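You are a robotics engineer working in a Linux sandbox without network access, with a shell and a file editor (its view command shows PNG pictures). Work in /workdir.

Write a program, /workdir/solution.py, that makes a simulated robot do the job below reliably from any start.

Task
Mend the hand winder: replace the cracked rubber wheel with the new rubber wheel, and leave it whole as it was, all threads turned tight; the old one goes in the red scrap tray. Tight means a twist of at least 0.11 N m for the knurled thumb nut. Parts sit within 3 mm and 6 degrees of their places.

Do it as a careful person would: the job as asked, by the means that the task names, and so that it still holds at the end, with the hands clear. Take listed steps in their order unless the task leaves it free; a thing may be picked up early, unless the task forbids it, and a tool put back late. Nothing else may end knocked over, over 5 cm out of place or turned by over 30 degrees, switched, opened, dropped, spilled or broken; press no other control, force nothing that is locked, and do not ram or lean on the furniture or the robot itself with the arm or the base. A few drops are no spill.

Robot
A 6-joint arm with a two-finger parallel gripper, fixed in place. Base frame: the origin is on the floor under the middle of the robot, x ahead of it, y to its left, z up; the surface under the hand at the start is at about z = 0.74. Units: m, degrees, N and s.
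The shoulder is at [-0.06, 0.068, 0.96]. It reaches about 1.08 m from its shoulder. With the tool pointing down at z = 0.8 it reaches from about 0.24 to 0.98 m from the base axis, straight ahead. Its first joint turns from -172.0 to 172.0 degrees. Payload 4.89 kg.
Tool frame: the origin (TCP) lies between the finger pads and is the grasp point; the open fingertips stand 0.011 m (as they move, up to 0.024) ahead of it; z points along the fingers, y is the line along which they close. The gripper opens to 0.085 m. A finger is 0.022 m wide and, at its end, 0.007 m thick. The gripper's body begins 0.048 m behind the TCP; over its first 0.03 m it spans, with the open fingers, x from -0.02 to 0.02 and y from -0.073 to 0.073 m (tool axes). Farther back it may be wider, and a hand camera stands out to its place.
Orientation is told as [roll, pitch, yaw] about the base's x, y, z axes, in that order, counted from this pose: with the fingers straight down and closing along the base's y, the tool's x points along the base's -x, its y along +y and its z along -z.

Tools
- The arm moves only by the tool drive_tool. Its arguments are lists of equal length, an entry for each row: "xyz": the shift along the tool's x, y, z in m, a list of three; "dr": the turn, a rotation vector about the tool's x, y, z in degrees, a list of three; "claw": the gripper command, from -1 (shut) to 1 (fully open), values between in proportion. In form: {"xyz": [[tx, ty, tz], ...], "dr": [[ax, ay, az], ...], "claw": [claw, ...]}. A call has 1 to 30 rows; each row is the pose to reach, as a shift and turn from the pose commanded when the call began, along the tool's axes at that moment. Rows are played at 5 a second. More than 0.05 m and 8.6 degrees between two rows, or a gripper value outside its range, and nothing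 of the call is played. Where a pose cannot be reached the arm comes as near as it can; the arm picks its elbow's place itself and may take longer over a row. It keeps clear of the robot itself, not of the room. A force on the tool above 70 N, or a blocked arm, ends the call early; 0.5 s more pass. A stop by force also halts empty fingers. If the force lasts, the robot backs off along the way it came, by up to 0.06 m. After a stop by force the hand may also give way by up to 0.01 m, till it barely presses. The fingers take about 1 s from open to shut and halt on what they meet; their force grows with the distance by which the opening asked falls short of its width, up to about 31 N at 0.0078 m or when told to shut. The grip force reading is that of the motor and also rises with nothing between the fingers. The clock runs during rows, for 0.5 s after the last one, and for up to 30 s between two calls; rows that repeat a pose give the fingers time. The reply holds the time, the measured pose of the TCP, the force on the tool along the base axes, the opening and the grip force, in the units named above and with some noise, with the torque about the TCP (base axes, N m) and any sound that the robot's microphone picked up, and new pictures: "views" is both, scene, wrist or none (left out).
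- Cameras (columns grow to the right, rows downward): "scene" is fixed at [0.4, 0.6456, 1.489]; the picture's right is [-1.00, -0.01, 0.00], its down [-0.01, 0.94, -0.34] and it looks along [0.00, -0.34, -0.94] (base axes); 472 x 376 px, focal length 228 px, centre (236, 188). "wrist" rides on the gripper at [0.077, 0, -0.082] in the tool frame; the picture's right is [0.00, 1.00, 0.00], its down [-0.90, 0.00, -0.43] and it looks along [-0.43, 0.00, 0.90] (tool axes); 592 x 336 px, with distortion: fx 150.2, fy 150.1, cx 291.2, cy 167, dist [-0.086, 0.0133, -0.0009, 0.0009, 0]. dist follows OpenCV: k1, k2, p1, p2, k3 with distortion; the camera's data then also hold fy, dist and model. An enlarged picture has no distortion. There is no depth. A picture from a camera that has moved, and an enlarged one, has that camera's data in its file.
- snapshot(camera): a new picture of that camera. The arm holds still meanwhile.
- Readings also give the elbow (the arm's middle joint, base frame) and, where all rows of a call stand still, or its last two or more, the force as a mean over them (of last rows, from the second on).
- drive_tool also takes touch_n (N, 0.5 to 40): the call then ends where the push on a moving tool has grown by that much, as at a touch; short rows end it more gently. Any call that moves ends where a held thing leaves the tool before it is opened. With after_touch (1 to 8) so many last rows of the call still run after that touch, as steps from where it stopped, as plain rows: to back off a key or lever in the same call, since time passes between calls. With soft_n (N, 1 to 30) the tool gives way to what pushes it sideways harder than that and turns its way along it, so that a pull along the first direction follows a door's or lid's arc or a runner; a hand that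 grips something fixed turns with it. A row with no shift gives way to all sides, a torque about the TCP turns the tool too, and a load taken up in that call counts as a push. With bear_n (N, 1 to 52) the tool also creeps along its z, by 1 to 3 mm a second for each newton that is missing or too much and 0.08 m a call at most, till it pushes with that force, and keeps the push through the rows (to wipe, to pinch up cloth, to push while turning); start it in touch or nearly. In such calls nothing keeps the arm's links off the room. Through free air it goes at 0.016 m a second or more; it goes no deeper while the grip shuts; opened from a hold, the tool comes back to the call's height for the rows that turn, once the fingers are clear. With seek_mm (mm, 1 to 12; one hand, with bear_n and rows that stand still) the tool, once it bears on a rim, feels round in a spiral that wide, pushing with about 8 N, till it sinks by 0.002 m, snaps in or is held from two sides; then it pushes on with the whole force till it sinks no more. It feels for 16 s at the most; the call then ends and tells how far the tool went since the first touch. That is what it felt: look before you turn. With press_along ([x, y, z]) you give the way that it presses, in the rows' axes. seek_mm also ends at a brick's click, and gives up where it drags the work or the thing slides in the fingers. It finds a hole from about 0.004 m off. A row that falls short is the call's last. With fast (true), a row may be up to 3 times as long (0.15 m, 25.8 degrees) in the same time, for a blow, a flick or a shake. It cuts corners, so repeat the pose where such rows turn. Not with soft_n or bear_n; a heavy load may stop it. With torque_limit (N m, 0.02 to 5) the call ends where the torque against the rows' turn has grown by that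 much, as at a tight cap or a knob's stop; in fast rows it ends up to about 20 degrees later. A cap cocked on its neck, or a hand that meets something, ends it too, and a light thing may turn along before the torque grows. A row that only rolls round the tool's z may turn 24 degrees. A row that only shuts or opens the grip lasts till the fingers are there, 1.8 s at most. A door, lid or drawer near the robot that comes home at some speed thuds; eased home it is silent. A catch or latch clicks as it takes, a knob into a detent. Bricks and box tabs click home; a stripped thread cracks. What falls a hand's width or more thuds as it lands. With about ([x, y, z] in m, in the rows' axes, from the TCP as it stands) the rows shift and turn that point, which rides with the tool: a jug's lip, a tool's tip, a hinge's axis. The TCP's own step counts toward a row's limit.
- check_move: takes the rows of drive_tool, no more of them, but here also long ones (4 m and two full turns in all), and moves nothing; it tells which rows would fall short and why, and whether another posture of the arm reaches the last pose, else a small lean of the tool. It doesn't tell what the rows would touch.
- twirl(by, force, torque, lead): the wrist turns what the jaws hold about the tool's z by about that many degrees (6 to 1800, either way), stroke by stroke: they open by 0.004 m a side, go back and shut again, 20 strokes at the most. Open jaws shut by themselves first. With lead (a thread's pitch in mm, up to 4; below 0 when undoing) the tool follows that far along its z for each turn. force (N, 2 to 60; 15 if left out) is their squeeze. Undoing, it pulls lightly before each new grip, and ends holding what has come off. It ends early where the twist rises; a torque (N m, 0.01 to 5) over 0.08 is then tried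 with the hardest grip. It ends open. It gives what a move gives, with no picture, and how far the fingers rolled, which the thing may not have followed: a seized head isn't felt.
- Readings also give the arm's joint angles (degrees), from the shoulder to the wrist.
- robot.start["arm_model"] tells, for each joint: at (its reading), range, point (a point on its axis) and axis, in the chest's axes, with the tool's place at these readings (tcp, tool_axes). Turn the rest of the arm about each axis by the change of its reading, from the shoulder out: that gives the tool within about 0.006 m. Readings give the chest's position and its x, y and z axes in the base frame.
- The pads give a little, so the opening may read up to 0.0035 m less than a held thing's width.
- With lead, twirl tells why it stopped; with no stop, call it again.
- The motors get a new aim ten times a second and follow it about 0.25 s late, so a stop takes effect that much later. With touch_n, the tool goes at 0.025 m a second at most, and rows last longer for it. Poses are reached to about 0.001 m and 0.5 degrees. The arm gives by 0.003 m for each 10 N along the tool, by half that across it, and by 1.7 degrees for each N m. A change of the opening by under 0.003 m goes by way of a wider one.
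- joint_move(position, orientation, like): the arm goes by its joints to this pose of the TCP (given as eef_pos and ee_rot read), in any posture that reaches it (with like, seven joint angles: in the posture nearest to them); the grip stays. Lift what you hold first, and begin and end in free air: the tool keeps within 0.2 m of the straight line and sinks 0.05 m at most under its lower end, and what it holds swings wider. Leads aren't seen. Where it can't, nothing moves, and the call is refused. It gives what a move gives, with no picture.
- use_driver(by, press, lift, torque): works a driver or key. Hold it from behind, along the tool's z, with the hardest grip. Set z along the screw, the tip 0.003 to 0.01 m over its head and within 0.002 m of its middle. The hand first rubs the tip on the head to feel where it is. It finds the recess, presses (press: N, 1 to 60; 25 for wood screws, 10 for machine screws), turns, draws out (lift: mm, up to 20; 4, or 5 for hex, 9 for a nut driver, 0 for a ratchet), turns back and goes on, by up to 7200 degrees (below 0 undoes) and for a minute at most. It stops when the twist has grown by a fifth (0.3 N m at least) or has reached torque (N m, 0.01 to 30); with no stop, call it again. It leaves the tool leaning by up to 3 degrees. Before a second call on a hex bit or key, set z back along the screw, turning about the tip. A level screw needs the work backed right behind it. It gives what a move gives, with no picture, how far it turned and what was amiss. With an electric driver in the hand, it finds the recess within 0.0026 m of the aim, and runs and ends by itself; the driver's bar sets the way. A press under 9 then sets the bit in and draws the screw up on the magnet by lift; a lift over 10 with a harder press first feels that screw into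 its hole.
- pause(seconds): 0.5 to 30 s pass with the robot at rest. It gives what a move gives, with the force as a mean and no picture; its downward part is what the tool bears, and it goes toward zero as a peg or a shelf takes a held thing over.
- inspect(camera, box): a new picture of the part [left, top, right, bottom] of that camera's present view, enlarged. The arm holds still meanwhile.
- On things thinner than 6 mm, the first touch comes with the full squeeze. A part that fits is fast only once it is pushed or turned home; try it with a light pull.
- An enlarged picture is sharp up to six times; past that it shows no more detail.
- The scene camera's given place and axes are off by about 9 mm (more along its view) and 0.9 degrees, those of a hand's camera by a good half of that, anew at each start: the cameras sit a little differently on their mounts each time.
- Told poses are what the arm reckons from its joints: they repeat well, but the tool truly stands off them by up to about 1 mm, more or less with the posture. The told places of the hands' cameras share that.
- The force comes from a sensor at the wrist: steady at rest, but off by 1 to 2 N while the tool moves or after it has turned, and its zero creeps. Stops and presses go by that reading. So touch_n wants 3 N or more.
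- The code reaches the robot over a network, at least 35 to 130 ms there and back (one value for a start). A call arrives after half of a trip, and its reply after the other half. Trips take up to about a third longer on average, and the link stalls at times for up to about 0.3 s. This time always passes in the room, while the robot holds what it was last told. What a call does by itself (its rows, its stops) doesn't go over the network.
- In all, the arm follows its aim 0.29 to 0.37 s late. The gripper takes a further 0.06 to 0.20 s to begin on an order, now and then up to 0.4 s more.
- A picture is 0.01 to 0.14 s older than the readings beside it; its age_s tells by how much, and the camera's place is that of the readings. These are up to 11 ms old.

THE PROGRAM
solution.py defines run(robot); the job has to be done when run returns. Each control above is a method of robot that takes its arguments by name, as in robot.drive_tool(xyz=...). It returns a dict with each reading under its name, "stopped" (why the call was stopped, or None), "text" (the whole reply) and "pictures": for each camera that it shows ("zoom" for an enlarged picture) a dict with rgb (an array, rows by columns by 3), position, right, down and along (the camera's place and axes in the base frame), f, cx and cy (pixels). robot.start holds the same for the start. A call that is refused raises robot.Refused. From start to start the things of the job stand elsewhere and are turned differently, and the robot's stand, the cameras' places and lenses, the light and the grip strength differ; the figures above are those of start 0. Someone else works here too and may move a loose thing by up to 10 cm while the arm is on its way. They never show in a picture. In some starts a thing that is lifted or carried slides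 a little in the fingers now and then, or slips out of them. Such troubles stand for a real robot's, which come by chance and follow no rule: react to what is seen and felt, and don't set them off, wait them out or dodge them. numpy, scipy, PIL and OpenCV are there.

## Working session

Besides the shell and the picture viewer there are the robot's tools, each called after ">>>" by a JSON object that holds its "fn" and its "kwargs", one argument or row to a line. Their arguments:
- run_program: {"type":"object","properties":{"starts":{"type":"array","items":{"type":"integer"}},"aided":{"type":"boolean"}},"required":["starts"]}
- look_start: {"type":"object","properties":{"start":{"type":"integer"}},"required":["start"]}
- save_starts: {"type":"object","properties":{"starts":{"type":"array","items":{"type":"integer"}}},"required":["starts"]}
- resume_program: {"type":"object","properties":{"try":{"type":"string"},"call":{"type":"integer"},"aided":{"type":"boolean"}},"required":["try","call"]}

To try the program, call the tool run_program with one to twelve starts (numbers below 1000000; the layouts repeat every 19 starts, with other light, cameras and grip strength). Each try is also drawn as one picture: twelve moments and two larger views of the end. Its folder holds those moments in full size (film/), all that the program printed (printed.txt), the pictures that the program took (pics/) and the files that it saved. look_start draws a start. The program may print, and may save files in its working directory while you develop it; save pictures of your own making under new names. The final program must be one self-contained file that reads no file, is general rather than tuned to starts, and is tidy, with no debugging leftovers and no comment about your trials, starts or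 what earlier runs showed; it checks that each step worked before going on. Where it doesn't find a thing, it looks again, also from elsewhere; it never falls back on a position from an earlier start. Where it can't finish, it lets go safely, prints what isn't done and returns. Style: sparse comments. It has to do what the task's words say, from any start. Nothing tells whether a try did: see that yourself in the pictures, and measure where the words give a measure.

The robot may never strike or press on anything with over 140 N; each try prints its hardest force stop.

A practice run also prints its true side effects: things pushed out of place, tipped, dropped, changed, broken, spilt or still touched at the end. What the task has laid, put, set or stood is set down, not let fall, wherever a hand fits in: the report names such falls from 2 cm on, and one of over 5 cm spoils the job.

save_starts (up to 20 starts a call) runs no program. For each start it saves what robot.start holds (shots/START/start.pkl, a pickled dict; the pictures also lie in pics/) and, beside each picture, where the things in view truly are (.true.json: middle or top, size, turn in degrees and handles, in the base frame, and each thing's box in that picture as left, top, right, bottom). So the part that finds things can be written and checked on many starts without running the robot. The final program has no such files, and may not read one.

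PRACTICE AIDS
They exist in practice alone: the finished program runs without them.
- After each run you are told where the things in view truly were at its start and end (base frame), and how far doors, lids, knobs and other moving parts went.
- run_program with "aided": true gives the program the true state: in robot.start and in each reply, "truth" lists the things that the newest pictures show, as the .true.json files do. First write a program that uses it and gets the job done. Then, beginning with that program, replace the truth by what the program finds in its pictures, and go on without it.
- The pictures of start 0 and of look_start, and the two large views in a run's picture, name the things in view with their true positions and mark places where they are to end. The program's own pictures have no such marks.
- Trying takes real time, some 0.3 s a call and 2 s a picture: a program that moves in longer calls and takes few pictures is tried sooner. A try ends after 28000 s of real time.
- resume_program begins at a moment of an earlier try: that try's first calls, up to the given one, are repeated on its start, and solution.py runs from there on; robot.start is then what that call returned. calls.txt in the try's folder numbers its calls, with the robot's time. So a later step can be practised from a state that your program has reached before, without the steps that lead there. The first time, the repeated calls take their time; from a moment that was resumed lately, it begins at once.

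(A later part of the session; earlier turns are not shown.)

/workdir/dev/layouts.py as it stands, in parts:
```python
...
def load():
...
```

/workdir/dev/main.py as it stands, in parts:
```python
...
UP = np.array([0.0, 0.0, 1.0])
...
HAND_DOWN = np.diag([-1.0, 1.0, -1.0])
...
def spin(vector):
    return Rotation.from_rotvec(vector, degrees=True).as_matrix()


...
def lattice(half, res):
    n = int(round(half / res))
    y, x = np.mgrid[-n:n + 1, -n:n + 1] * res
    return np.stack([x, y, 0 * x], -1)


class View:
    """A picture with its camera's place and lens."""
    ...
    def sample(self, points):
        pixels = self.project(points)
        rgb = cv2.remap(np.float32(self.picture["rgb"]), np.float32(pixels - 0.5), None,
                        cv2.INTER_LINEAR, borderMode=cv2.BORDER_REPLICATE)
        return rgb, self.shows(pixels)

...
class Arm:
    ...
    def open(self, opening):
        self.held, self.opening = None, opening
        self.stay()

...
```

```bash
cd /workdir && sed -n 480,940p dev/main.py; cat dev/tail.py dev/ed.py dev/build.sh dev/lg.sh dev/sm.py
```

```text
        arm = self.arm
        self.rise(OVERVIEW)
        start, goal, first = arm.position, level(goal, self.table + OVERVIEW), arm.yaw
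        radius = min(apart(start, arm.base), apart(goal, arm.base), 0.45)
        for share in np.linspace(0, 1, int(apart(start, goal) / 0.15) + 2)[1:]:
            point = start + share * (goal - start)
            spread = max(1, radius / apart(point, arm.base))
            arm.go(level(arm.base + spread * (point - arm.base), point[2]), first + share * (yaw - first))

    def hover(self, goal, yaw):
        """Brings the hand to carrying height over a point."""
        arm = self.arm
        goal = level(goal, self.table + CARRY)
        self.rise()
        if arm.position[2] > goal[2] + 0.02:
            self.fly(goal, yaw)
            arm.go(goal, yaw, **({"touch_n": 8} if self.bench.crowding(goal, yaw) else {}))
            return
        if abs(yaw - arm.yaw) > 10 or apart(arm.position, goal) > 0.02:
            via = self.bench.turning_point(arm.position, arm.yaw, goal, yaw)
            if apart(via, arm.position) > 0.002:
                arm.go(level(via, goal[2]))
            if abs(yaw - arm.yaw) > 3:
                arm.roll(yaw)
        if abs(yaw - arm.yaw) > 1 or apart(arm.position, goal) > 0.001:
            arm.go(goal, yaw)

    def hover_at_spindle(self):
        """Stands over the spindle with the fingers across the winder, clear of crank and reel."""
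        self.hover(self.spindle, self.facing + np.copysign(90, self.arm.yaw - self.facing))

    def on_spindle(self, height):
        return self.spindle + UP * height

    def grasp_for(self, part, top):
        """The yaw and opening that leave the most room for taking or leaving a part here."""
        yaws = bearing(top - self.arm.base) - 10 + np.arange(-150, 151, 3.0)
        yaws = np.r_[np.clip(self.arm.yaw, yaws[0], yaws[-1]), yaws]
        choices = []
        for slack, bonus in ((0.014, 0.3), (0.007, 0)):
            gap = self.bench.finger_room(part, top, yaws, part.width + slack)
            cost = (np.interp(gap, [-0.03, 0.001, 0.004, 0.012], [60, 3, 1, 0]) - bonus
                    + 0.5 * self.bench.crowding(top, yaws) + abs(yaws - self.arm.yaw) / 900)
            choices.append((cost.min(), yaws[cost.argmin()], part.width + slack))
        return min(choices)[1:]

    # Finding things

    def spot_crank(self, camera):
        plan = Plan(self.eyes.wide(camera), level(self.arm.base, self.table + CRANK_TOP), 1.05, 0.005)
        patches = plan.ring(redness(plan), 0, 0.04) - plan.ring(redness(plan), 0.08, 0.12)
        best = 0, None
        for _ in range(4):
            share, place = plan.best(patches)
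            if share < 0.05 or best[0] > SURE:
                break
            patches[apart(plan.points, place) < 0.1] = 0
            close = Plan(self.eyes.zoom(place, 0.16, camera), place, 0.2, 0.0012)
            best = max(best, close.best(crank_score(close)), key=lambda found: found[0])
        return best

    def toward_robot(self, point, distance):
        radius = apart(point, self.arm.base)
        return self.arm.base + (point - self.arm.base) * max(radius - distance, 0.42) / radius

    def find_winder(self):
        """Returns a view from above with the tops of the nut and of the crank wheel in it."""
        arm = self.arm
        self.rise(OVERVIEW)
        for glance in (0, 0, 60, -60, 0, 120, -120, 0, 30, -30):
            score, crank = self.spot_crank("wrist")
            if score > SURE and apart(crank, arm.position) < 0.16:
                view = self.eyes.zoom(crank, 0.09)
                plan = Plan(view, level(crank, self.table + NUT.seat), 0.1, 0.0005)
                score, nut = plan.best(nut_score(plan) * (abs(apart(plan.points, crank) - CRANK_TO_SPINDLE) < 0.008))
                if score > 0.4:
                    return view, nut, crank
                self.fly(crank, bearing(crank - arm.base) + glance)
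                continue
            if score < 0.3:
                score, crank = self.spot_crank("scene")
            if score > 0.3:
                goal, glance = self.toward_robot(crank, 0.12), glance if apart(crank, arm.position) < 0.16 else 0
            else:
                plan = Plan(self.eyes.wide(), level(arm.base, self.table), 0.8, 0.01)
                wood = plan.points[ndimage.binary_opening(woodness(plan), iterations=5)]
                goal = self.toward_robot(np.median(wood, 0), 0) if len(wood) else arm.position
            self.fly(goal, bearing(goal - arm.base) + glance)
        raise Unfinished("the winder was not found")

    def measure_winder(self):
        """Fixes the spindle's place and the camera's mount by viewing the nut from all round and touching it."""
        arm, eyes = self.arm, self.eyes
        view, nut, crank = self.find_winder()
        heading, outward = bearing(nut - crank), bearing(nut - arm.base)
        self.facing = outward + (heading - outward) % 180 - 90
        sightings, overviews = [(view, nut)], [eyes.wide()]
        height, doubt = nut[2], 0.006
        self.fly(nut, self.facing)
        overviews.append(eyes.wide())
        for over, turn in ((0.15, 0), (0.056, 0), (0.056, 90), (0.056, -90)):
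            if turn:
                arm.roll(self.facing + turn)
            else:
                arm.go(nut + UP * over, self.facing)
            view = eyes.zoom(nut, 0.03)
            score, seen = detect(view, NUT, nut)
            if score > 0.4:
                sightings.append((view, seen))
                nut = eyes.calibrate(sightings, height, doubt)
            if arm.opening:
                arm.open(0)
        if len(sightings) < 4:
            raise Retry("the nut was not seen from all sides")
        arm.go(nut + UP * (FINGERTIP + 0.012), touch_n=4)
        if arm.move(nut + UP * (FINGERTIP - 0.012), step=0.001, touch_n=4):
            raise Retry("the nut was not felt where it was seen")
        height = arm.position[2] - FINGERTIP
        arm.go(level(nut, height + FINGERTIP + 0.008))
        arm.open(NUT.width + 0.012)
        nut = eyes.calibrate(sightings, height, 0.0003)
        arm.go(nut + UP * NUT.hold, touch_n=5)
        views = [view.corrected(eyes.error) for view, _ in sightings] + [eyes.zoom(nut, 0.022)]
        nut = eyes.calibrate([(view, detect(view, NUT, nut, 0.02, 0.0002)[1]) for view in views], height, 0.0003)
        self.spindle = nut - UP * NUT.seat
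        self.table = self.spindle[2]
        self.bench = Bench(self.spindle, heading)
        for view in overviews:
            self.bench.note(view.corrected(eyes.error))

    def top_on_spindle(self, part):
        """How high over the table the top of a part on the spindle is; None if it isn't there."""
        seat = self.on_spindle(part.seat)
        view = self.eyes.zoom(seat + UP * 0.004, 0.028)
        for lift in (0, 0.005, 0.012, 0.02):
            score, seen = detect(view, part, seat + UP * lift, 0.022, 0.00025)
            reach = apart(seat, view.origin) / apart(seen, view.origin)
            top = view.origin + reach * (seen - view.origin)
            if score > 0.45 and apart(top, seat) < 0.002 and abs(top[2] - seen[2]) < 0.0045:
                return top[2] - self.table
        return None

    def rests(self, part, view, seen):
        """The top of a loose part, given the line of sight and what it lies on."""
        for support in (CRANK_TOP, 0.012, TRAY_FLOOR, 0):
            top = view.slide(seen, self.table + support + part.height)
            if not support or self.bench.height(top, part) == support:
                return top

    def search(self, part, near):
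        """Looks for a loose part from above, in ever wider circles and from several places."""
        self.arm.open(FULL_OPENING)
        tiles = lattice(0.4, 0.2).reshape(-1, 3)
        tiles = tiles[np.argsort(apart(tiles, 0))] + level(near, self.table + part.height)
        lookouts = ((near, 0, 0.3), (self.toward_robot(self.spindle, 0.2), 0, 0.45),
                    (self.spindle, 80, 0.3), (self.toward_robot(self.spindle, 0.1), -80, 0.6))
        for lookout, turn, radius in lookouts:
            self.fly(lookout, self.facing + turn)
            wide = self.eyes.wide()
            self.bench.note(wide)
            best = 0, None
            for tile in tiles[(apart(tiles, near) < radius) & wide.shows(wide.project(tiles))]:
                view = self.eyes.zoom(tile, 0.12)
                score, seen = detect(view, part, tile, 0.125, 0.0006)
                if score > best[0] and apart(seen, self.spindle) > 0.008:
                    best = score, self.rests(part, view, seen)
                if best[0] > 0.75:
                    break
            if best[0] > SURE:
                self.bench.loose[part] = best[1]
                return
        raise Unfinished(f"the {part.name} was not found")

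    def look_at(self, part):
        """Updates the place of a loose part that lies under the hand; false if it has gone."""
        near = self.bench.loose[part]
        view = self.eyes.zoom(near, 0.04)
        score, seen = detect(view, part, near, 0.045, 0.0004)
        if score > SURE:
            self.bench.loose[part] = self.rests(part, view, seen)
        return score > SURE

    # Handling parts

    def pick_up(self, part):
        arm, loose = self.arm, self.bench.loose
        for _ in range(6):
            planned = loose[part]
            yaw, opening = self.grasp_for(part, planned)
            arm.open(opening)
            self.hover(planned, yaw)
            if not self.look_at(part):
                self.search(part, planned)
            elif apart(loose[part], planned) < 0.003:
                break
        else:
            raise Retry(f"the {part.name} was not where it had been seen")
        goal = loose[part] + UP * part.hold
        arm.move(goal, yaw, step=0.005, touch_n=5)
        if arm.position[2] > goal[2] + 0.004:
            raise Retry(f"the fingers met something over the {part.name}")
        arm.grip(part)
        del loose[part]

    def unscrew(self, top):
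        """Undoes the nut by half turns until it follows a light pull."""
        arm = self.arm
        for _ in range(24):
            arm.grip(NUT)
            before = arm.position[2]
            arm.roll(self.facing + 87, self.on_spindle(top + NUT.hold + 0.0055), torque_limit=0.8)
            if arm.position[2] > before + 0.0028:
                return
            arm.open(NUT.width + 0.009)
            top = min(top + PITCH / 2, NUT.seat + 0.007)
            arm.roll(self.facing - 87, self.on_spindle(top + NUT.hold))
        raise Unfinished("the thumb nut does not come off")

    def take_off(self, part):
        arm = self.arm
        arm.open(part.width + 0.01)
        if part is NUT:
            self.hover(self.spindle, self.facing - 87)
        else:
            self.hover_at_spindle()
        top = self.top_on_spindle(part)
        if top is None or top < part.seat + 0.0015:
            top = part.seat
        arm.go(self.on_spindle(top + part.hold), step=0.005, touch_n=6)
        if part is NUT:
            self.unscrew(top)
        else:
            arm.grip(part)
        self.mounted.remove(part)
        arm.go(self.on_spindle(SPINDLE_TIP + part.height + part.hold + 0.008), step=0.005)

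    def fetch(self, part):
        if self.arm.held is not part:
            if part in self.mounted:
                self.take_off(part)
            else:
                self.pick_up(part)
        self.rise()

    def lay(self, part, top, opening):
        """Lowers the held part until it stands, lets go and checks that it is there."""
        arm = self.arm
        goal = top + UP * part.hold
        if arm.move(goal + UP * 0.008, step=0.005, touch_n=4):
            arm.move(goal - UP * 0.004, step=0.001, touch_n=3)
        if arm.position[2] > goal[2] + 0.01:
            raise Retry(f"something is in the way of the {part.name}")
        arm.open(opening)
        self.bench.loose[part] = top
        self.rise()
        if not self.look_at(part):
            self.search(part, top)

    def park(self, part):
        if part in self.bench.loose and not self.bench.height(self.bench.loose[part], part):
            return
        self.fetch(part)
        top = self.bench.parking_place(self.arm.position) + UP * part.height
        yaw, opening = self.grasp_for(part, top)
        self.hover(top, yaw)
        self.lay(part, top, opening)

    def find_scrap_tray(self):
        for distance, turn in ((0.05, 0), (0.2, 0), (0.1, 80), (0.1, -80)):
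            self.fly(self.toward_robot(self.spindle, distance), self.facing + turn)
            if SCRAP in self.bench.note(self.eyes.wide()):
                return
        raise Unfinished("the scrap tray was not found")

    def is_scrapped(self, part):
        if part not in self.bench.loose:
            return False
        centre, yaw = self.bench.trays[SCRAP]
        return (abs((self.bench.loose[part] - centre) @ spin(UP * yaw))[:2]
                < [SCRAP.length / 2 - 0.016, SCRAP.width / 2 - 0.016]).all()

    def scrap(self, part):
        if SCRAP not in self.bench.trays:
            self.find_scrap_tray()
        for _ in range(5):
            if self.is_scrapped(part):
                return
            self.fetch(part)
            top = self.bench.trays[SCRAP][0] + UP * (TRAY_FLOOR + part.height)
            yaw, opening = self.grasp_for(part, top)
            self.hover(top, yaw)
            if SCRAP not in self.bench.note(self.eyes.wide()):
                self.find_scrap_tray()
            elif apart(self.bench.trays[SCRAP][0], top) < 0.01:
                self.lay(part, top, opening)
        raise Retry(f"the {part.name} is not in the scrap tray")

    def thread_on(self, part):
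        """Carries a part to the spindle and feels its bore onto it."""
        arm = self.arm
        self.fetch(part)
        if part is NUT:
            self.hover(self.spindle, self.facing + 87)
        else:
            self.hover_at_spindle()
        centred = arm.position - UP * part.hold
        score, seen = detect(self.eyes.zoom(centred, 0.025), part, centred, 0.026)
        offset = (seen - centred) * (score > 0.4)
        entry = self.on_spindle(SPINDLE_TIP + part.height + part.hold) - offset
        arm.move(entry + UP * 0.002, step=0.004, touch_n=4)
        arm.stay(3, bear_n=5 if part is NUT else 8, seek_mm=4)
        if arm.position[2] > entry[2] - 0.003:
            raise Retry(f"the {part.name} did not go onto the spindle")
        self.mounted.append(part)

    def mount(self, part):
        arm = self.arm
        if part not in self.mounted:
            self.thread_on(part)
            arm.open(part.width + 0.009)
        for push in (8, 15, None):
            self.hover_at_spindle()
            top = self.top_on_spindle(part)
            if top is not None and abs(top - part.seat) < 0.0015:
                return
            if top is None or push is None:
                raise Retry(f"the {part.name} is not seen on its seat")
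            arm.open(0.012)
            arm.move(self.on_spindle(part.seat + FINGERTIP - 0.004), step=0.002, touch_n=push)

    def snug(self):
        """Turns the held nut on in small steps, lets go and returns the twist that it bore."""
        arm = self.arm
        arm.open(NUT.width + 0.009)
        if arm.yaw < self.facing - 50:
            arm.roll(self.facing)
        idle = arm.twist(3)
        arm.grip(NUT)
        for step in range(14):
            arm.play([0 * UP] * 2, [3 * UP] * 2)
            twist = arm.twist(2) - idle
            if twist > TIGHT + 0.03 or (step > 2 and twist < 0.04):
                break
        loaded = arm.twist(4)
        arm.open(NUT.width + 0.009)
        return loaded - arm.twist(4)

    def screw_on(self, part):
        arm = self.arm
        if part not in self.mounted:
            self.thread_on(part)
            arm.roll(self.facing - 87, torque_limit=0.35)
        else:
            self.hover(self.spindle, self.facing + 87)
        for _ in range(30):
            arm.open(part.width + 0.009)
            arm.roll(self.facing + 87)
            top = self.top_on_spindle(part)
            if top is None:
                raise Retry("the thumb nut is not seen on the spindle")
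            goal = self.on_spindle(top + part.hold)
            if np.linalg.norm(goal - arm.position) > 0.001:
                arm.go(goal, step=0.005)
            arm.grip(part)
            if top > part.seat + 1.3 * PITCH:
                arm.roll(self.facing - 87, goal - UP * PITCH / 2, torque_limit=0.35)
            elif not arm.roll(self.facing - 87, step=6.5, torque_limit=0.07) and self.snug() >= TIGHT:
                return
        raise Unfinished("the thumb nut does not come tight")

    def recover(self, part):
        """Gets the hand clear after a mishap and finds out where the part now is."""
        arm = self.arm
        lost = level(arm.position, self.table + part.height)
        if not arm.held:
            arm.open(part.width + 0.01)
        self.rise()
        if arm.held or self.bench is None or part in self.bench.loose:
            return
        if part in self.mounted:
            self.mounted.remove(part)
        if apart(lost, self.spindle) < 0.02:
            self.hover_at_spindle()
            if self.top_on_spindle(part) is not None:
                self.mounted.append(part)
                return
        self.search(part, lost)

    def attempt(self, step, part):
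        for _ in range(8):
            try:
                return step(part)
            except Retry as trouble:
                print(f"Trying again: {trouble}.")
                self.recover(part)
        raise Unfinished("it failed too often")

    def withdraw(self):
        part = self.arm.held
        if part in self.mounted:
            self.arm.open(part.width + 0.01)
        elif part:
            self.park(part)
        self.rise()
        self.rise(OVERVIEW)


def run(robot):
    job = Job(robot)
    steps = [
        ("find the winder", lambda part: job.measure_winder(), NUT),
        ("find the new wheel", lambda part: job.search(part, job.toward_robot(job.spindle, 0.1)), NEW_WHEEL),
        ("take off the thumb nut", job.park, NUT),
        ("take off the bobbin", job.park, BOBBIN),
        ("put the cracked wheel in the scrap tray", job.scrap, OLD_WHEEL),
        ("fit the new wheel", job.mount, NEW_WHEEL),
        ("refit the bobbin", job.mount, BOBBIN),
        ("turn the thumb nut tight", job.screw_on, NUT),
    ]
    troubles = Unfinished, Retry, robot.Refused
    try:
        while steps:
            job.attempt(*steps[0][1:])
            steps.pop(0)
        print("The winder is mended.")
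    except troubles as trouble:
        print(f"Stopped: {trouble}. Not done: {', '.join(name for name, _, _ in steps)}.")
    try:
        job.withdraw()
    except troubles as trouble:
        print(f"The hand is not clear: {trouble}.")


# ---- development logging (not part of the final program)
import pickle as _pickle, time as _time, traceback as _tb
_plain_run = run
_LOG = None
_N = [0]


def _fmt(v):
    if isinstance(v, Part): return v.name
    if isinstance(v, Tray): return 'SCRAP' if v is SCRAP else 'SPARES'
    if isinstance(v, View): return 'view%s' % v.picture.get('call', '')
    if isinstance(v, (tuple, list)): return '(' + ', '.join(_fmt(x) for x in v[:8]) + ')'
    if isinstance(v, np.ndarray): return str(np.round(v, 4).tolist()) if v.size < 10 else 'array'
    if isinstance(v, (float, np.floating)): return '%.4g' % v
    if isinstance(v, (Job, Arm, Eyes, Bench)) or callable(v): return ''
    return str(v)


def _log(*a):
    print(*a, file=_LOG, flush=True)


def _trace(owner, name):
    f = owner[name] if isinstance(owner, dict) else getattr(owner, name)
    def g(*a, **k):
        head = '%s(%s)' % (name, ', '.join(x for x in map(_fmt, a) if x))
        if owner is Job: _log('>', head)
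        try:
            r = f(*a, **k)
        except Exception as e:
            _log('!', head, repr(e)); raise
        if r is not None: _log('=', head, '->', _fmt(r))
        return r
    if isinstance(owner, dict): owner[name] = g
    else: setattr(owner, name, g)


class _Spy:
    def __init__(s, robot):
        s.r = robot; s.start = robot.start; s.Refused = robot.Refused; s.T = {}
    def __getattr__(s, name):
        def call(**k):
            o = getattr(s.r, name)(**k); _N[0] += 1
            if 'eef_pos' in o:
                opts = {a: b for a, b in k.items() if a not in ('xyz', 'dr', 'claw')}
                _log('   #%d t%.0f n%d' % (_N[0], o['time_s'], len(k.get('xyz', []))), o['eef_pos'], o['ee_rot'], 'F', o['ft_force'], 'Tz', o['ft_torque'][2], 'w', o['width'], opts or '', (o['stopped'] or '')[:70], [x[:12] for x in o if x.startswith('out of')] or '', [o[x] for x in o if 'sound' in x or 'heard' in x] or '')
            for p in (o.get('pictures') or {}).values():
                p['call'] = _N[0]
            for t in o.get('truth') or []:
                if t['name'][:4] in ('knur', 'bras', 'crac', 'new ', 'red ', 'blue') and 'centre' in t:
                    v = (t['centre'], t.get('tilt'))
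                    if s.T.get(t['name']) != v: _log('      truth', t['name'], t['centre'], 'tilt', t.get('tilt'), 'yaw', t.get('yaw'))
                    s.T[t['name']] = v
            return o
        return call


def run(robot):
    global _LOG
    _LOG = open('log.txt', 'w')
    for n in list(vars(Job)):
        if n[0] != '_' and n not in ('on_spindle', 'rise', 'toward_robot', 'rests', 'hover_at_spindle', 'fetch') and callable(getattr(Job, n)): _trace(Job, n)
    _trace(Eyes, 'calibrate'); _trace(Bench, 'turning_point')
    for n in ('detect', 'fit_tray'): _trace(globals(), n)
    jobs = []
    init = Job.__init__
    def keep(s, r): init(s, r); jobs.append(s)
    Job.__init__ = keep
    try:
        _plain_run(_Spy(robot))
    except Exception:
        _log(_tb.format_exc()); print(_tb.format_exc()[-600:])
    j = jobs[0]
    _log('error', _fmt(j.eyes.error), 'spindle', _fmt(j.spindle), 'cpu', _time.process_time())
    if j.bench is not None:
        b = j.bench
        cv2.imwrite('map.png', np.uint8(np.dstack([(b.room < 0) * 160, b.bare * 110, np.clip(b.height(b.points) * 8000, 0, 255)]))[::-1])
def edit(*pairs, path='/workdir/dev/main.py'):
    s=open(path).read()
    for a,b in zip(pairs[::2],pairs[1::2]):
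        if isinstance(a,tuple):
            i=s.index(a[0]); j=s.index(a[1],i+1) if a[1] else len(s); assert s.count(a[0])==1,a
            s=s[:i]+b+s[j:]
        else:
            assert s.count(a)==1,(s.count(a),a)
            s=s.replace(a,b)
    open(path,'w').write(s)
#!/bin/sh
cd /workdir && cat dev/main.py dev/tail.py > solution.py && python -m py_compile solution.py && wc -l dev/main.py
#!/bin/sh
# lg.sh run from-pattern to-pattern
sed -n "/$2/,/$3/p" /workdir/runs/$1/log.txt | sed -E 's/stopped in row/STOP/; s/the force on the tool changed.*aske?d?/touch/; s/, /,/g; s/([^0-9])0\.([0-9])/\1.\2/g; s/ +/ /g' | grep -v "^> \(grasp_for\|top_on\|look_at\|fly\)" | cut -c1-${4:-150}
import sys,re,glob,numpy as np
for d in sorted(glob.glob(f'/workdir/runs/{sys.argv[1]}_start*'),key=lambda d:int(d.split('start')[1])):
    L=open(d+'/log.txt').read().split('\n'); s=int(d.split('start')[1])
    tw=[l.split('-> ')[1] for l in L if l.startswith('= snug')]
    ns=sum(l.startswith('> search') for l in L); nt=sum(l.startswith('> find_scrap') for l in L)
    pos=None;w=0;last={};ev=[];rel={};n=0;tilt={}
    for l in L:
        m=re.match(r'\s+#(\d+) t\d+ n\d+ (\[.*?\]) (\[.*?\]) F (\[.*?\]) Tz \S+ w (\S+)',l)
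        if m: n=int(m[1]);pos=np.array(eval(m[2]));w=float(m[5])
        m=re.match(r'\s+truth (.*?) (\[.*\]) tilt (\S+)',l)
        if m and pos is not None and 'trip' not in m[1]:
            k=m[1][:4];p=np.array(eval(m[2])); inh=np.linalg.norm(p-pos+[0,0,.019])<.012 and w<.032
            if m[3]!='None' and float(m[3])>3: tilt[k]=max(tilt.get(k,0),float(m[3]))
            if inh:
                r=p-pos
                if k in rel and n-rel[k][1]<4 and np.linalg.norm(r-rel[k][0])>.0025: ev.append(f'slide {k}#{n}{np.round((r-rel[k][0])*1e3).tolist()}')
                rel[k]=r,n
            elif k in last and np.linalg.norm((p-last[k])[:2])>.005 and np.linalg.norm((p-pos)[:2])>.006: ev.append(f'moved {k}#{n}{np.round((p-last[k])*1e3).tolist()}')
            last[k]=p
    sc={}
    for a,b in zip(L,L[1:]):
        m=re.match(r'= detect\(view\d+, (\w+).*-> \(([-\d.e]+)',a)
        if m and (b.startswith('= look_at') and 'False' not in b or b.startswith('= top_on')): sc[m[1][:3]]=min(sc.get(m[1][:3],1),round(float(m[2]),2))
    tops=[l.split('-> ')[1] for l in L if l.startswith('= top_on_spindle(thumb')]
    print(s,f'L{s%19}','search',ns,nt,'twist',tw[-4:],'top',tops[-1:],'minscore',list(sc.values()),'tilt',tilt,ev)
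```

```bash
cd /workdir && ls v | tail -50; ls runs/012_start50 runs/012_start50/film runs/010_start8; cat runs/012_start50/printed.txt; cat shots/12/pics/*scene*.true.json | head -c 4000; cat dev/data.py dev/layouts.py
```

```text
a.png
b.png
scene0.png
scene1.png
wrist0.png
wrist1.png
runs/010_start8:
back.pkl
back.png
calls.txt
film
film.png
h0.pkl
h0.png
h1.pkl
h1.png
mach.pkl
mach.png
pics
printed.txt
solution.py

runs/012_start50:
calls.txt
film
film.png
log.txt
map.png
pics
printed.txt
solution.py

runs/012_start50/film:
00_0s.png
01_18s.png
02_44s.png
03_65s.png
04_84s.png
05_108s.png
06_130s.png
07_163s.png
08_192s.png
09_229s.png
10_290s.png
11_338s.png
Trying again: the fingers met something over the new wheel.
Trying again: the fingers met something over the new wheel.
Trying again: the fingers met something over the new wheel.
Trying again: the fingers met something over the new wheel.
Trying again: the fingers met something over the new wheel.
Trying again: the fingers met something over the new wheel.
Trying again: the fingers met something over the new wheel.
Trying again: the fingers met something over the new wheel.
Stopped: it failed too often. Not done: fit the new wheel, refit the bobbin, turn the thumb nut tight.
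{"time_s": 0.0, "things": [{"name": "new rubber wheel", "centre": [0.629, 0.114, 0.746], "size": [0.03, 0.03, 0.012], "yaw": 91.0, "tilt": 0, "foot_top_z": [0.74, 0.752], "box": [109, 277, 120, 287]}, {"name": "knurled thumb nut", "centre": [0.767, -0.184, 0.788], "size": [0.026, 0.026, 0.015], "yaw": -90.0, "tilt": 0, "foot_top_z": [0.781, 0.796], "box": [78, 222, 86, 228]}, {"name": "red scrap tray", "top": [0.654, -0.198, 0.744], "size": [0.1, 0.08], "yaw": -170.0}]}import pickle,json,glob,numpy as np
KIND={'knur':'nut','bras':'bobbin','crac':'old','new ':'new'}
def samples():
    out=[]
    for f,k in [('006_start4/bob0','bras'),('006_start4/bob2','bras'),('006_start4/bobtable','bras'),('006_start4/nutheld','knur'),('006_start4/nuttable','knur'),('006_start4/old0','crac'),('006_start4/old2','crac'),('006_start4/oldtray','crac'),('007_start4/newtable','new '),('007_start4/new2','new '),('007_start4/newon','new '),('007_start4/bobon','bras')]:
        j=json.load(open(f'/workdir/runs/{f}.json')); t=[t for t in j['truth'] if t['name'][:4]==k][0]
        out.append((f,KIND[k],pickle.load(open(f'/workdir/runs/{f}z.pkl','rb')),np.array(t['centre'][:2]+[t['foot_top_z'][1]])))
    for s in [0,1,2,5,6,10,12,15,18]:
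        T=json.load(open(f'/workdir/runs/009_start{s}/T.json'))
        for n,name in [('sv1','new rubber wheel'),('sv2','new rubber wheel'),('cal0','knurled thumb nut'),('cal3','knurled thumb nut')]:
            t=T[name]
            out.append((f'{s}/{n}',KIND[name[:4]],pickle.load(open(f'/workdir/runs/009_start{s}/{n}z.pkl','rb')),np.array(t['centre'][:2]+[t['foot_top_z'][1]])))
    return out
def grid(ims,n):
    ims=list(ims)+[ims[0]*0]*(-len(ims)%n)
    return np.vstack([np.hstack(ims[i:i+n]) for i in range(0,len(ims),n)])
import json,pickle,glob
def load():
    L={}
    for d in glob.glob('/workdir/shots/*'):
        s=int(d.split('/')[-1]); T=L.setdefault(s%19,{})
        for c in ['scene','wrist']:
            for t in json.load(open(f'{d}/pics/000_{c}.true.json'))['things']:
                T[t['name']]=t
    out={}
    for k,T in L.items():
        if 'knurled thumb nut' in T: n=T['knurled thumb nut']; N=n['centre'][:2]; y=n['yaw']
        else: c=T['green pattern dial']['centre']; N=[round(c[0]+.321,3),round(c[1]+.082,3)]; y=0
        r=T['red scrap tray']
        out[k]=dict(N=N,yaw=y,W=T['new rubber wheel']['centre'],T=r.get('centre',r.get('top'))[:2],Tyaw=r['yaw'])
    return out
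```

```bash
cd /workdir && sh dev/lg.sh 012_start50 "> mount" "> recover" 170 | head -60
```

```text
> mount(new wheel)
> thread_on(new wheel)
> pick_up(new wheel)
= grasp_for(new wheel,[.6281,.1147,.7513]) -> (67.41,.044)
 #148 t283 n2 [.6572,-.1988,.8513] [.0,-.1,90.5] F [.4,-.1,-.7] Tz -.01 w .0448 
> hover([.6281,.1147,.7513],67.41)
= turning_point([.6572,-.1988,.8513],90.5,[.6281,.1147,.8513],67.41) -> [.6176,.0829,.8513]
 #149 t287 n13 [.6174,.0835,.8497] [-.1,.5,90.5] F [.2,-.7,-.4] Tz .01 w .0448 
 truth red trip lever [.783,.357,.872] tilt None yaw None
 #150 t288 n4 [.6175,.0833,.8497] [-.2,.5,67.4] F [.1,-.3,-.2] Tz .0 w .0448 
 #151 t290 n3 [.6274,.114,.8502] [-.5,-.5,66.9] F [-4.6,-3.2,.3] Tz -.24 w .0448 
= detect(view152,new wheel,[.6281,.1147,.7513],.045,.0004) -> (.9757,[.6283,.1138,.7513])
= look_at(new wheel) -> True
 #153 t292 n19 [.6275,.1151,.8383] [-.8,.0,67.2] F [-5.4,.1,.4] Tz -.1 w .0445 {'touch_n': 5} STOP 5: touch 
! pick_up(new wheel) Retry('the fingers met something over the new wheel')
! thread_on(new wheel) Retry('the fingers met something over the new wheel')
! mount(new wheel) Retry('the fingers met something over the new wheel')
> recover(new wheel)
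> mount(new wheel)
> thread_on(new wheel)
> pick_up(new wheel)
= grasp_for(new wheel,[.6283,.1138,.7513]) -> (66.9,.044)
 #156 t296 n2 [.6258,.1152,.8478] [.8,.1,66.9] F [-1.4,.5,-.8] Tz -.02 w .0445 
> hover([.6283,.1138,.7513],66.9)
 #157 t297 n2 [.626,.1148,.8505] [.6,.1,66.9] F [-9.3,.1,-5.3] Tz -.2 w .0435 
 #158 t299 n2 [.6266,.1145,.8502] [.1,.0,66.9] F [-12.2,2.6,-6.3] Tz -.05 w .0435 
= detect(view159,new wheel,[.6283,.1138,.7513],.045,.0004) -> (.9781,[.6282,.1137,.7513])
= look_at(new wheel) -> True
 #160 t300 n19 [.6277,.1148,.8495] [-.7,-.2,66.8] F [-2.9,.1,.0] Tz -.08 w .0445 {'touch_n': 5} STOP 3: touch 
! pick_up(new wheel) Retry('the fingers met something over the new wheel')
! thread_on(new wheel) Retry('the fingers met something over the new wheel')
! mount(new wheel) Retry('the fingers met something over the new wheel')
> recover(new wheel)
> mount(new wheel)
> thread_on(new wheel)
> pick_up(new wheel)
= grasp_for(new wheel,[.6282,.1137,.7513]) -> (66.7,.044)
 #162 t303 n2 [.6275,.1148,.8498] [-.5,-.1,66.7] F [-.1,-.6,-.4] Tz -.03 w .0445 
> hover([.6282,.1137,.7513],66.7)
 #163 t304 n2 [.6265,.114,.8506] [.1,.2,66.8] F [-3.4,.8,-.5] Tz -.02 w .0441 
= detect(view164,new wheel,[.6282,.1137,.7513],.045,.0004) -> (.9736,[.6283,.1139,.7513])
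= look_at(new wheel) -> True
 #165 t306 n19 [.627,.114,.8341] [-.3,.1,66.6] F [-2.1,.2,-1.0] Tz .0 w .0441 {'touch_n': 5} STOP 6: touch 
! pick_up(new wheel) Retry('the fingers met something over the new wheel')
! thread_on(new wheel) Retry('the fingers met something over the new wheel')
! mount(new wheel) Retry('the fingers met something over the new wheel')
> recover(new wheel)
> mount(new wheel)
> thread_on(new wheel)
> pick_up(new wheel)
= grasp_for(new wheel,[.6283,.1139,.7513]) -> (66.4,.044)
 #168 t311 n2 [.6265,.1131,.8493] [.5,-.3,66.5] F [-1.6,.4,-.8] Tz .0 w .0441 
> hover([.6283,.1139,.7513],66.4)
 #169 t312 n2 [.6269,.1132,.8501] [.2,-.2,66.1] F [-8.4,-.8,-4.1] Tz -.16 w .0431 
= detect(view170,new wheel,[.6283,.1139,.7513],.045,.0004) -> (.9732,[.6283,.1136,.7513])
= look_at(new wheel) -> True
 #171 t314 n19 [.6275,.1132,.8497] [-.4,-.5,66.2] F [-5.1,-1.4,-.1] Tz -.18 w .0441 {'touch_n': 5} STOP 3: touch 
! pick_up(new wheel) Retry('the fingers met something over the new wheel')
! thread_on(new wheel) Retry('the fingers met something over the new wheel')
! mount(new wheel) Retry('the fingers met something over the new wheel')
```

View /workdir/runs/012_start50/film.png

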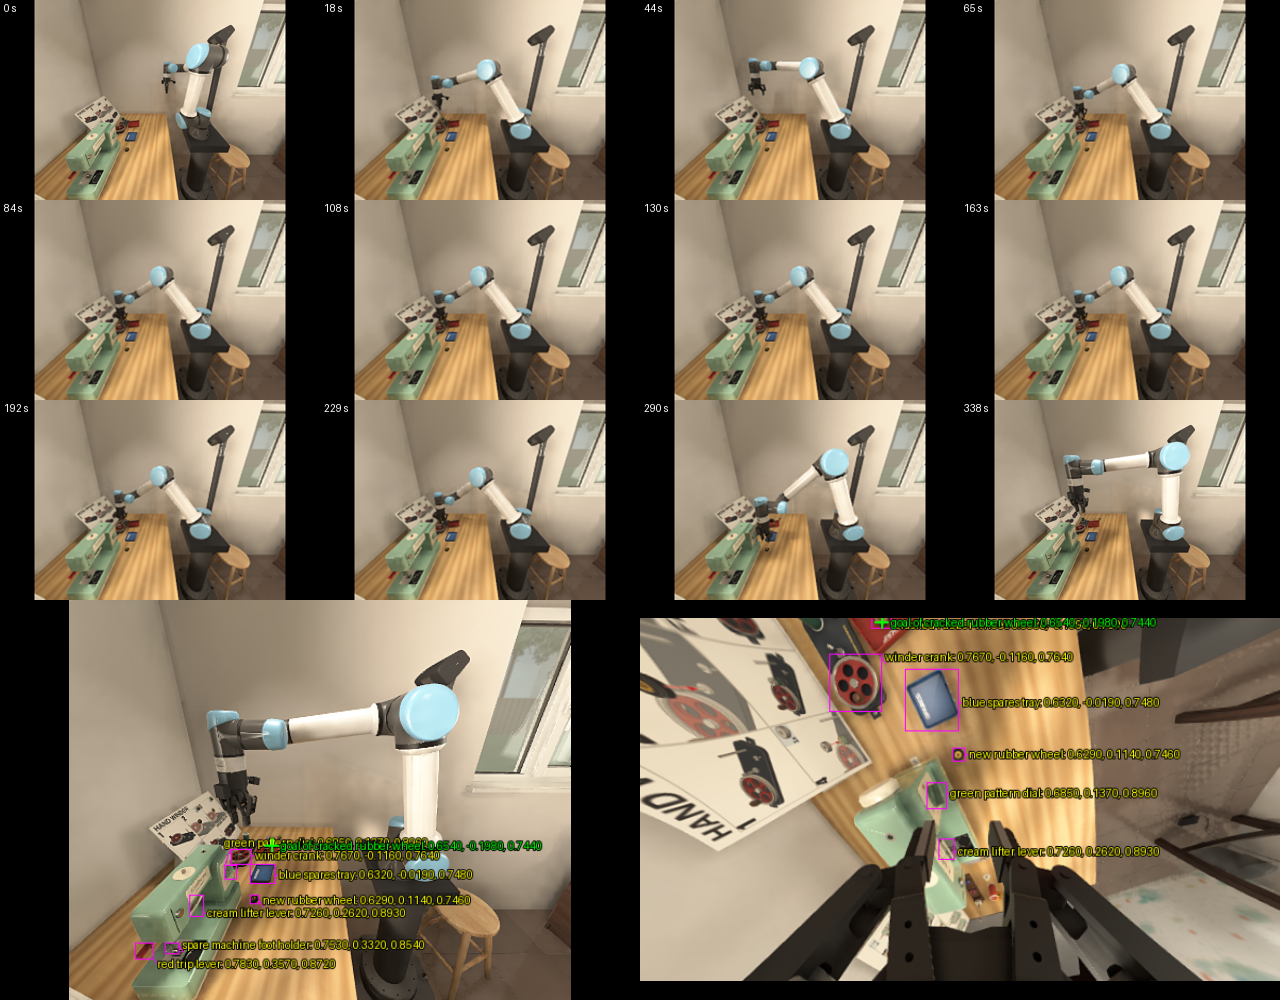

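```bash
cd /workdir && python - <<'E'
import cv2,numpy as np
a=[cv2.imread(f'runs/010_start8/{n}.png') for n in ('h0','h1','mach')]
m=cv2.imread('runs/012_start50/map.png')
a.append(m)
a=[cv2.resize(x,(600,int(600*x.shape[0]/x.shape[1]))) for x in a]
print([x.shape for x in a])
H=max(x.shape[0] for x in a)
a=[np.pad(x,((0,H-x.shape[0]),(0,0),(0,0))) for x in a]
cv2.imwrite('v/a.png',np.vstack([np.hstack(a[:2]),np.hstack(a[2:])]))
E
```

```text
[(477, 600, 3), (477, 600, 3), (340, 600, 3), (600, 600, 3)]
```

View /workdir/v/a.png

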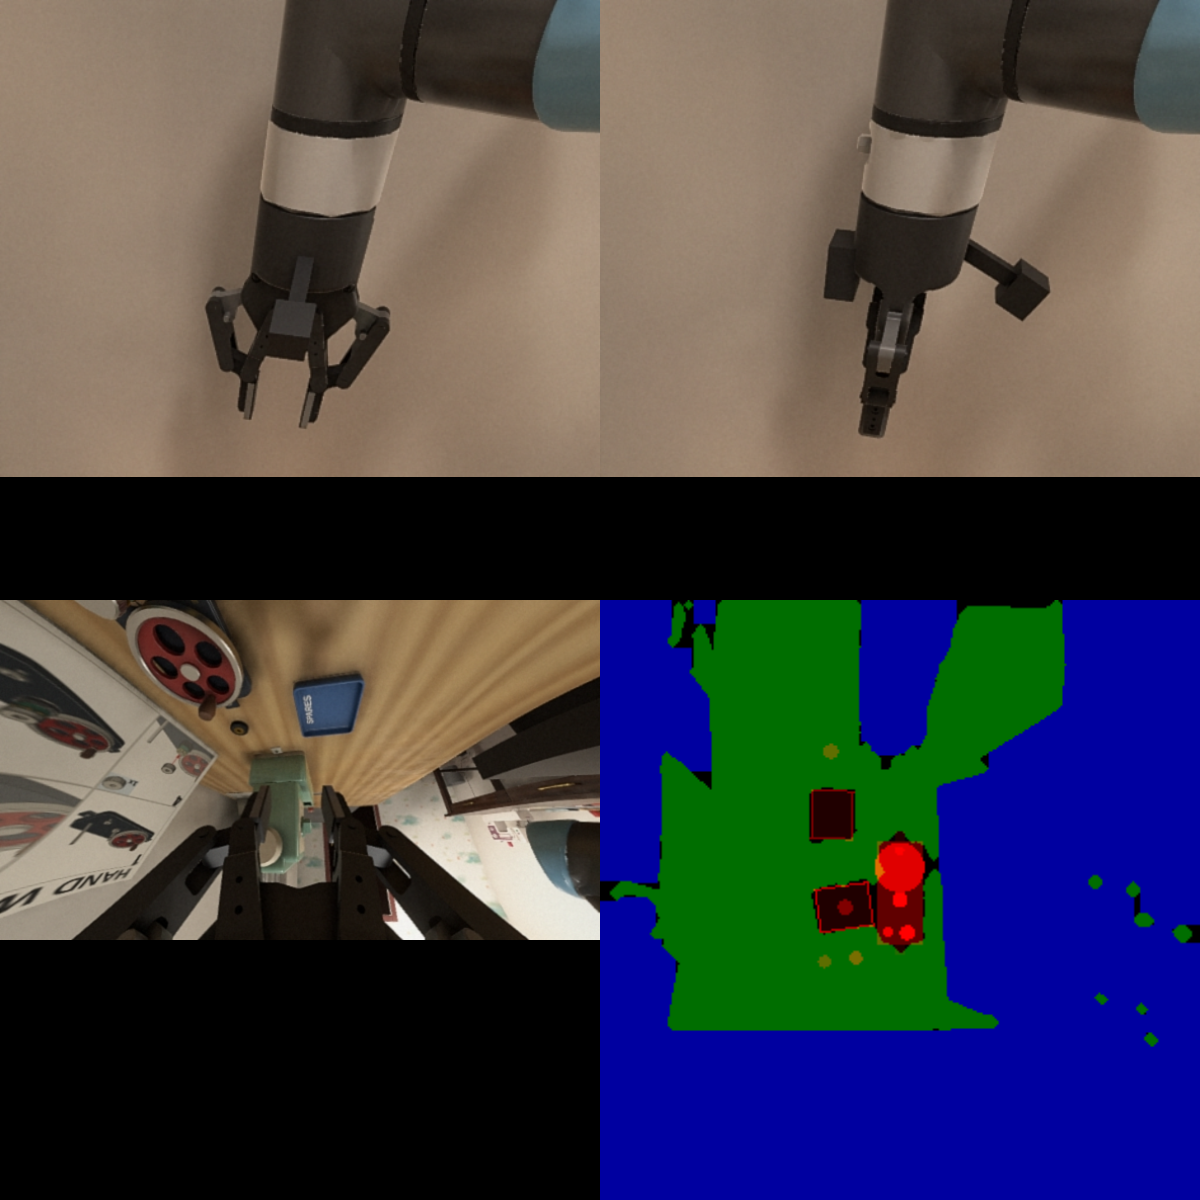

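```bash
cd /workdir && python - <<'E'
import sys,pickle,cv2,numpy as np
sys.path.insert(0,'dev')
from main import *
ims=[]
for n,yaw,ax in (('h0',-25,1),('h1',65,0)):
    p=pickle.load(open(f'runs/010_start8/{n}.pkl','rb'))
    R=spin(UP*yaw)@HAND_DOWN
    a=np.array([R[:,ax],R[:,2],np.cross(R[:,ax],R[:,2])]).T
    pts=lattice(.15,.0005)@a.T+np.array([.45,.47,1.05])+UP*.1
    rgb,_=View(p).sample(pts)
    im=np.uint8(np.clip(rgb*1.6,0,255))[...,::-1].copy()
    for k in range(-14,15,2):
        c=int(300+k*20); col=(0,255,255) if k==0 else (0,160,0)
        cv2.line(im,(c,0),(c,600),col,1); cv2.line(im,(0,c),(600,c),(0,255,255) if k==10 else (0,160,0),1)
    ims.append(im)
cv2.imwrite('v/a.png',np.hstack(ims))
E
```

```text
(no output)
```

View /workdir/v/a.png

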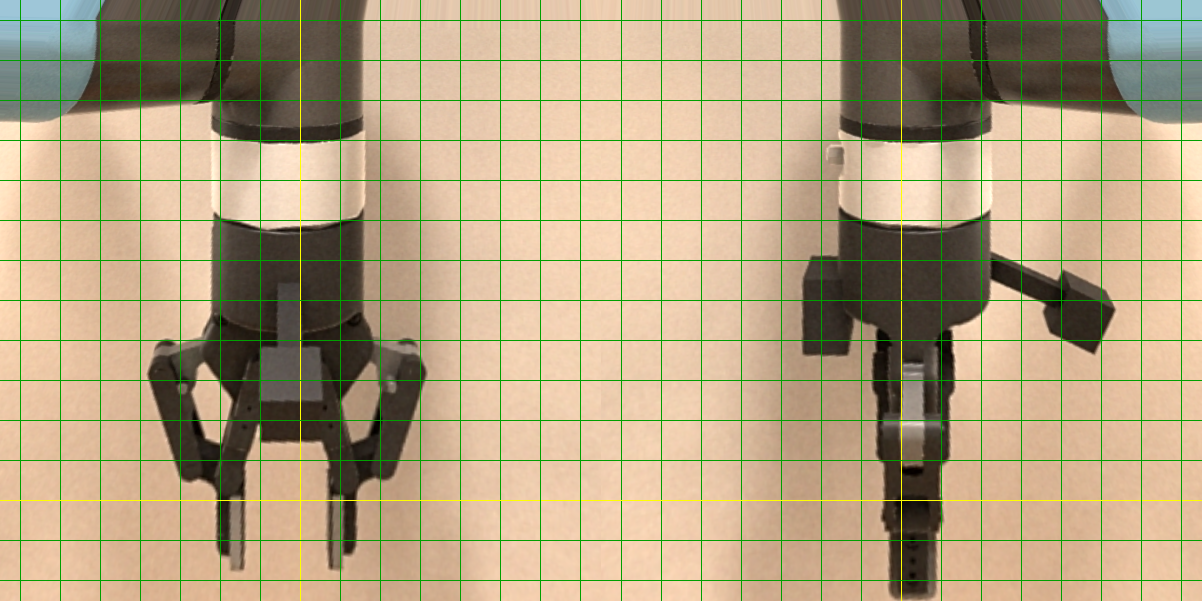

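```bash
cd /workdir && cp dev/main.py dev/main_012.py && python - <<'E'
import sys; sys.path.insert(0,'dev')
from layouts import load
import numpy as np
for k,v in sorted(load().items()):
    r=lambda p: round(float(np.hypot(p[0]-.06,p[1])),3)
    c,s=np.cos(np.radians(v['yaw'])),np.sin(np.radians(v['yaw']))
    d=np.array(v['W'][:2])-v['N']
    print(k,v,r(v['N']),r(v['W']),r(v['T']),'uv',np.round([c*d[0]+s*d[1],-s*d[0]+c*d[1]],3))
E
python - <<'E'
import pickle,numpy as np
for s in range(0,38,3):
    p=pickle.load(open(f'/workdir/shots/{s}/start.pkl','rb'))
    print(s,p['chest position'],p['arm_model']['point'][:2],p['eef_pos'],p['chest axes'][0])
E
```

```text
0 {'N': [0.534, 0.617], 'yaw': 0.0, 'W': [0.386, 0.558, 0.746], 'T': [0.503, 0.5], 'Tyaw': -82.0} 0.778 0.646 0.668 uv [-0.148 -0.059]
1 {'N': [0.717, -0.334], 'yaw': -90.0, 'W': [0.538, -0.257, 0.746], 'T': [0.602, -0.361], 'Tyaw': 154.0} 0.737 0.543 0.651 uv [-0.077 -0.179]
2 {'N': [0.534, 0.617], 'yaw': 0.0, 'W': [0.487, 0.534, 0.746], 'T': [0.664, 0.482], 'Tyaw': 180.0} 0.778 0.684 0.773 uv [-0.047 -0.083]
3 {'N': [0.584, 0.667], 'yaw': 0.0, 'W': [0.38, 0.353, 0.746], 'T': [0.714, 0.532], 'Tyaw': 180.0} 0.848 0.476 0.843 uv [-0.204 -0.314]
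4 {'N': [0.534, 0.617], 'yaw': 0.0, 'W': [0.459, 0.42, 0.746], 'T': [0.664, 0.482], 'Tyaw': 0.0} 0.778 0.579 0.773 uv [-0.075 -0.197]
5 {'N': [0.484, 0.617], 'yaw': 0.0, 'W': [0.293, 0.522, 0.75], 'T': [0.465, 0.48], 'Tyaw': 54.0} 0.749 0.572 0.628 uv [-0.191 -0.095]
6 {'N': [0.434, 0.617], 'yaw': 0.0, 'W': [0.28, 0.614, 0.748], 'T': [0.445, 0.491], 'Tyaw': 58.0} 0.722 0.652 0.624 uv [-0.154 -0.003]
7 {'N': [0.534, 0.667], 'yaw': 0.0, 'W': [0.531, 0.499, 0.746], 'T': [0.664, 0.532], 'Tyaw': 0.0} 0.818 0.686 0.805 uv [-0.003 -0.168]
8 {'N': [0.284, 0.667], 'yaw': 0.0, 'W': [0.103, 0.678, 0.746], 'T': [0.414, 0.532], 'Tyaw': 180.0} 0.704 0.679 0.639 uv [-0.181  0.011]
9 {'N': [0.484, 0.717], 'yaw': 0.0, 'W': [0.496, 0.521, 0.746], 'T': [0.614, 0.582], 'Tyaw': 180.0} 0.833 0.679 0.804 uv [ 0.012 -0.196]
10 {'N': [0.434, 0.617], 'yaw': 0.0, 'W': [0.3, 0.563, 0.746], 'T': [0.564, 0.482], 'Tyaw': 0.0} 0.722 0.612 0.697 uv [-0.134 -0.054]
11 {'N': [0.484, 0.617], 'yaw': 0.0, 'W': [0.435, 0.43, 0.746], 'T': [0.614, 0.482], 'Tyaw': 180.0} 0.749 0.571 0.734 uv [-0.049 -0.187]
12 {'N': [0.767, -0.184], 'yaw': -90.0, 'W': [0.629, 0.114, 0.746], 'T': [0.654, -0.198], 'Tyaw': -170.0} 0.731 0.58 0.626 uv [-0.298 -0.138]
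13 {'N': [0.584, 0.667], 'yaw': 0.0, 'W': [0.404, 0.393, 0.746], 'T': [0.714, 0.532], 'Tyaw': 180.0} 0.848 0.522 0.843 uv [-0.18  -0.274]
14 {'N': [0.484, 0.717], 'yaw': 0.0, 'W': [0.439, 0.551, 0.746], 'T': [0.614, 0.582], 'Tyaw': 0.0} 0.833 0.669 0.804 uv [-0.045 -0.166]
15 {'N': [0.534, 0.717], 'yaw': 0.0, 'W': [0.533, 0.639, 0.746], 'T': [0.664, 0.582], 'Tyaw': 180.0} 0.86 0.795 0.839 uv [-0.001 -0.078]
16 {'N': [0.434, 0.667], 'yaw': 0.0, 'W': [0.458, 0.503, 0.746], 'T': [0.564, 0.532], 'Tyaw': 180.0} 0.765 0.641 0.733 uv [ 0.024 -0.164]
17 {'N': [0.334, 0.617], 'yaw': 0.0, 'W': [0.31, 0.678, 0.746], 'T': [0.464, 0.482], 'Tyaw': 0.0} 0.675 0.723 0.629 uv [-0.024  0.061]
18 {'N': [0.484, 0.617], 'yaw': 0.0, 'W': [0.301, 0.616, 0.746], 'T': [0.438, 0.49], 'Tyaw': -178.0} 0.749 0.661 0.619 uv [-0.183 -0.001]
0 [0.0001, 0.0001, 0.9599] [[0.06, 0.0, 0.0], [-0.0599, 0.0684, 0.0]] [0.1681, 0.4598, 1.063] [1.0, 0.0, 0.0]
3 [-0.0001, 0.0001, 0.96] [[0.06, 0.0, 0.0], [-0.0209, 0.1118, 0.0]] [0.4335, 0.4354, 1.0213] [1.0, -0.0004, 0.0]
6 [0.0001, -0.0, 0.96] [[0.06, 0.0, 0.0], [-0.0021, 0.1233, 0.0]] [0.4455, 0.3439, 1.0812] [1.0, -0.0004, 0.0]
9 [0.0001, -0.0, 0.9601] [[0.06, 0.0, 0.0], [-0.0778, 0.0071, 0.0]] [-0.0514, 0.4316, 1.0349] [1.0, -0.0004, 0.0]
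12 [0.0001, -0.0001, 0.96] [[0.06, 0.0, 0.0], [0.1926, 0.0381, 0.0]] [0.3045, -0.366, 1.0669] [1.0, 0.0004, 0.0]
15 [0.0, -0.0001, 0.9601] [[0.06, 0.0, 0.0], [-0.0219, 0.1111, 0.0]] [0.2927, 0.338, 1.1102] [1.0, -0.0004, 0.0]
18 [-0.0, -0.0001, 0.9601] [[0.06, 0.0, 0.0], [-0.0362, 0.0989, 0.0]] [0.2533, 0.3749, 1.1121] [1.0, 0.0, 0.0]
21 [-0.0, -0.0001, 0.9599] [[0.06, 0.0, 0.0], [-0.0651, 0.0583, 0.0]] [0.1293, 0.4645, 1.09] [1.0, 0.0, 0.0]
24 [0.0, 0.0001, 0.96] [[0.06, 0.0, 0.0], [0.0522, 0.1378, 0.0]] [0.5867, 0.1637, 1.029] [1.0, -0.0004, 0.0]
27 [0.0001, 0.0002, 0.96] [[0.06, 0.0, 0.0], [-0.0732, 0.0362, 0.0]] [0.0547, 0.4908, 1.0865] [1.0, -0.0004, 0.0]
30 [0.0, -0.0002, 0.9599] [[0.06, 0.0, 0.0], [-0.0661, 0.056, 0.0]] [0.1266, 0.4794, 1.0604] [1.0, -0.0004, 0.0]
33 [0.0001, 0.0, 0.96] [[0.06, 0.0, 0.0], [0.0352, 0.1358, 0.0]] [0.397, 0.1976, 1.1096] [1.0, 0.0, 0.0]
36 [0.0001, -0.0, 0.96] [[0.06, 0.0, 0.0], [-0.0294, 0.1051, 0.0]] [0.4159, 0.4786, 1.0967] [1.0, -0.0004, 0.0]
```

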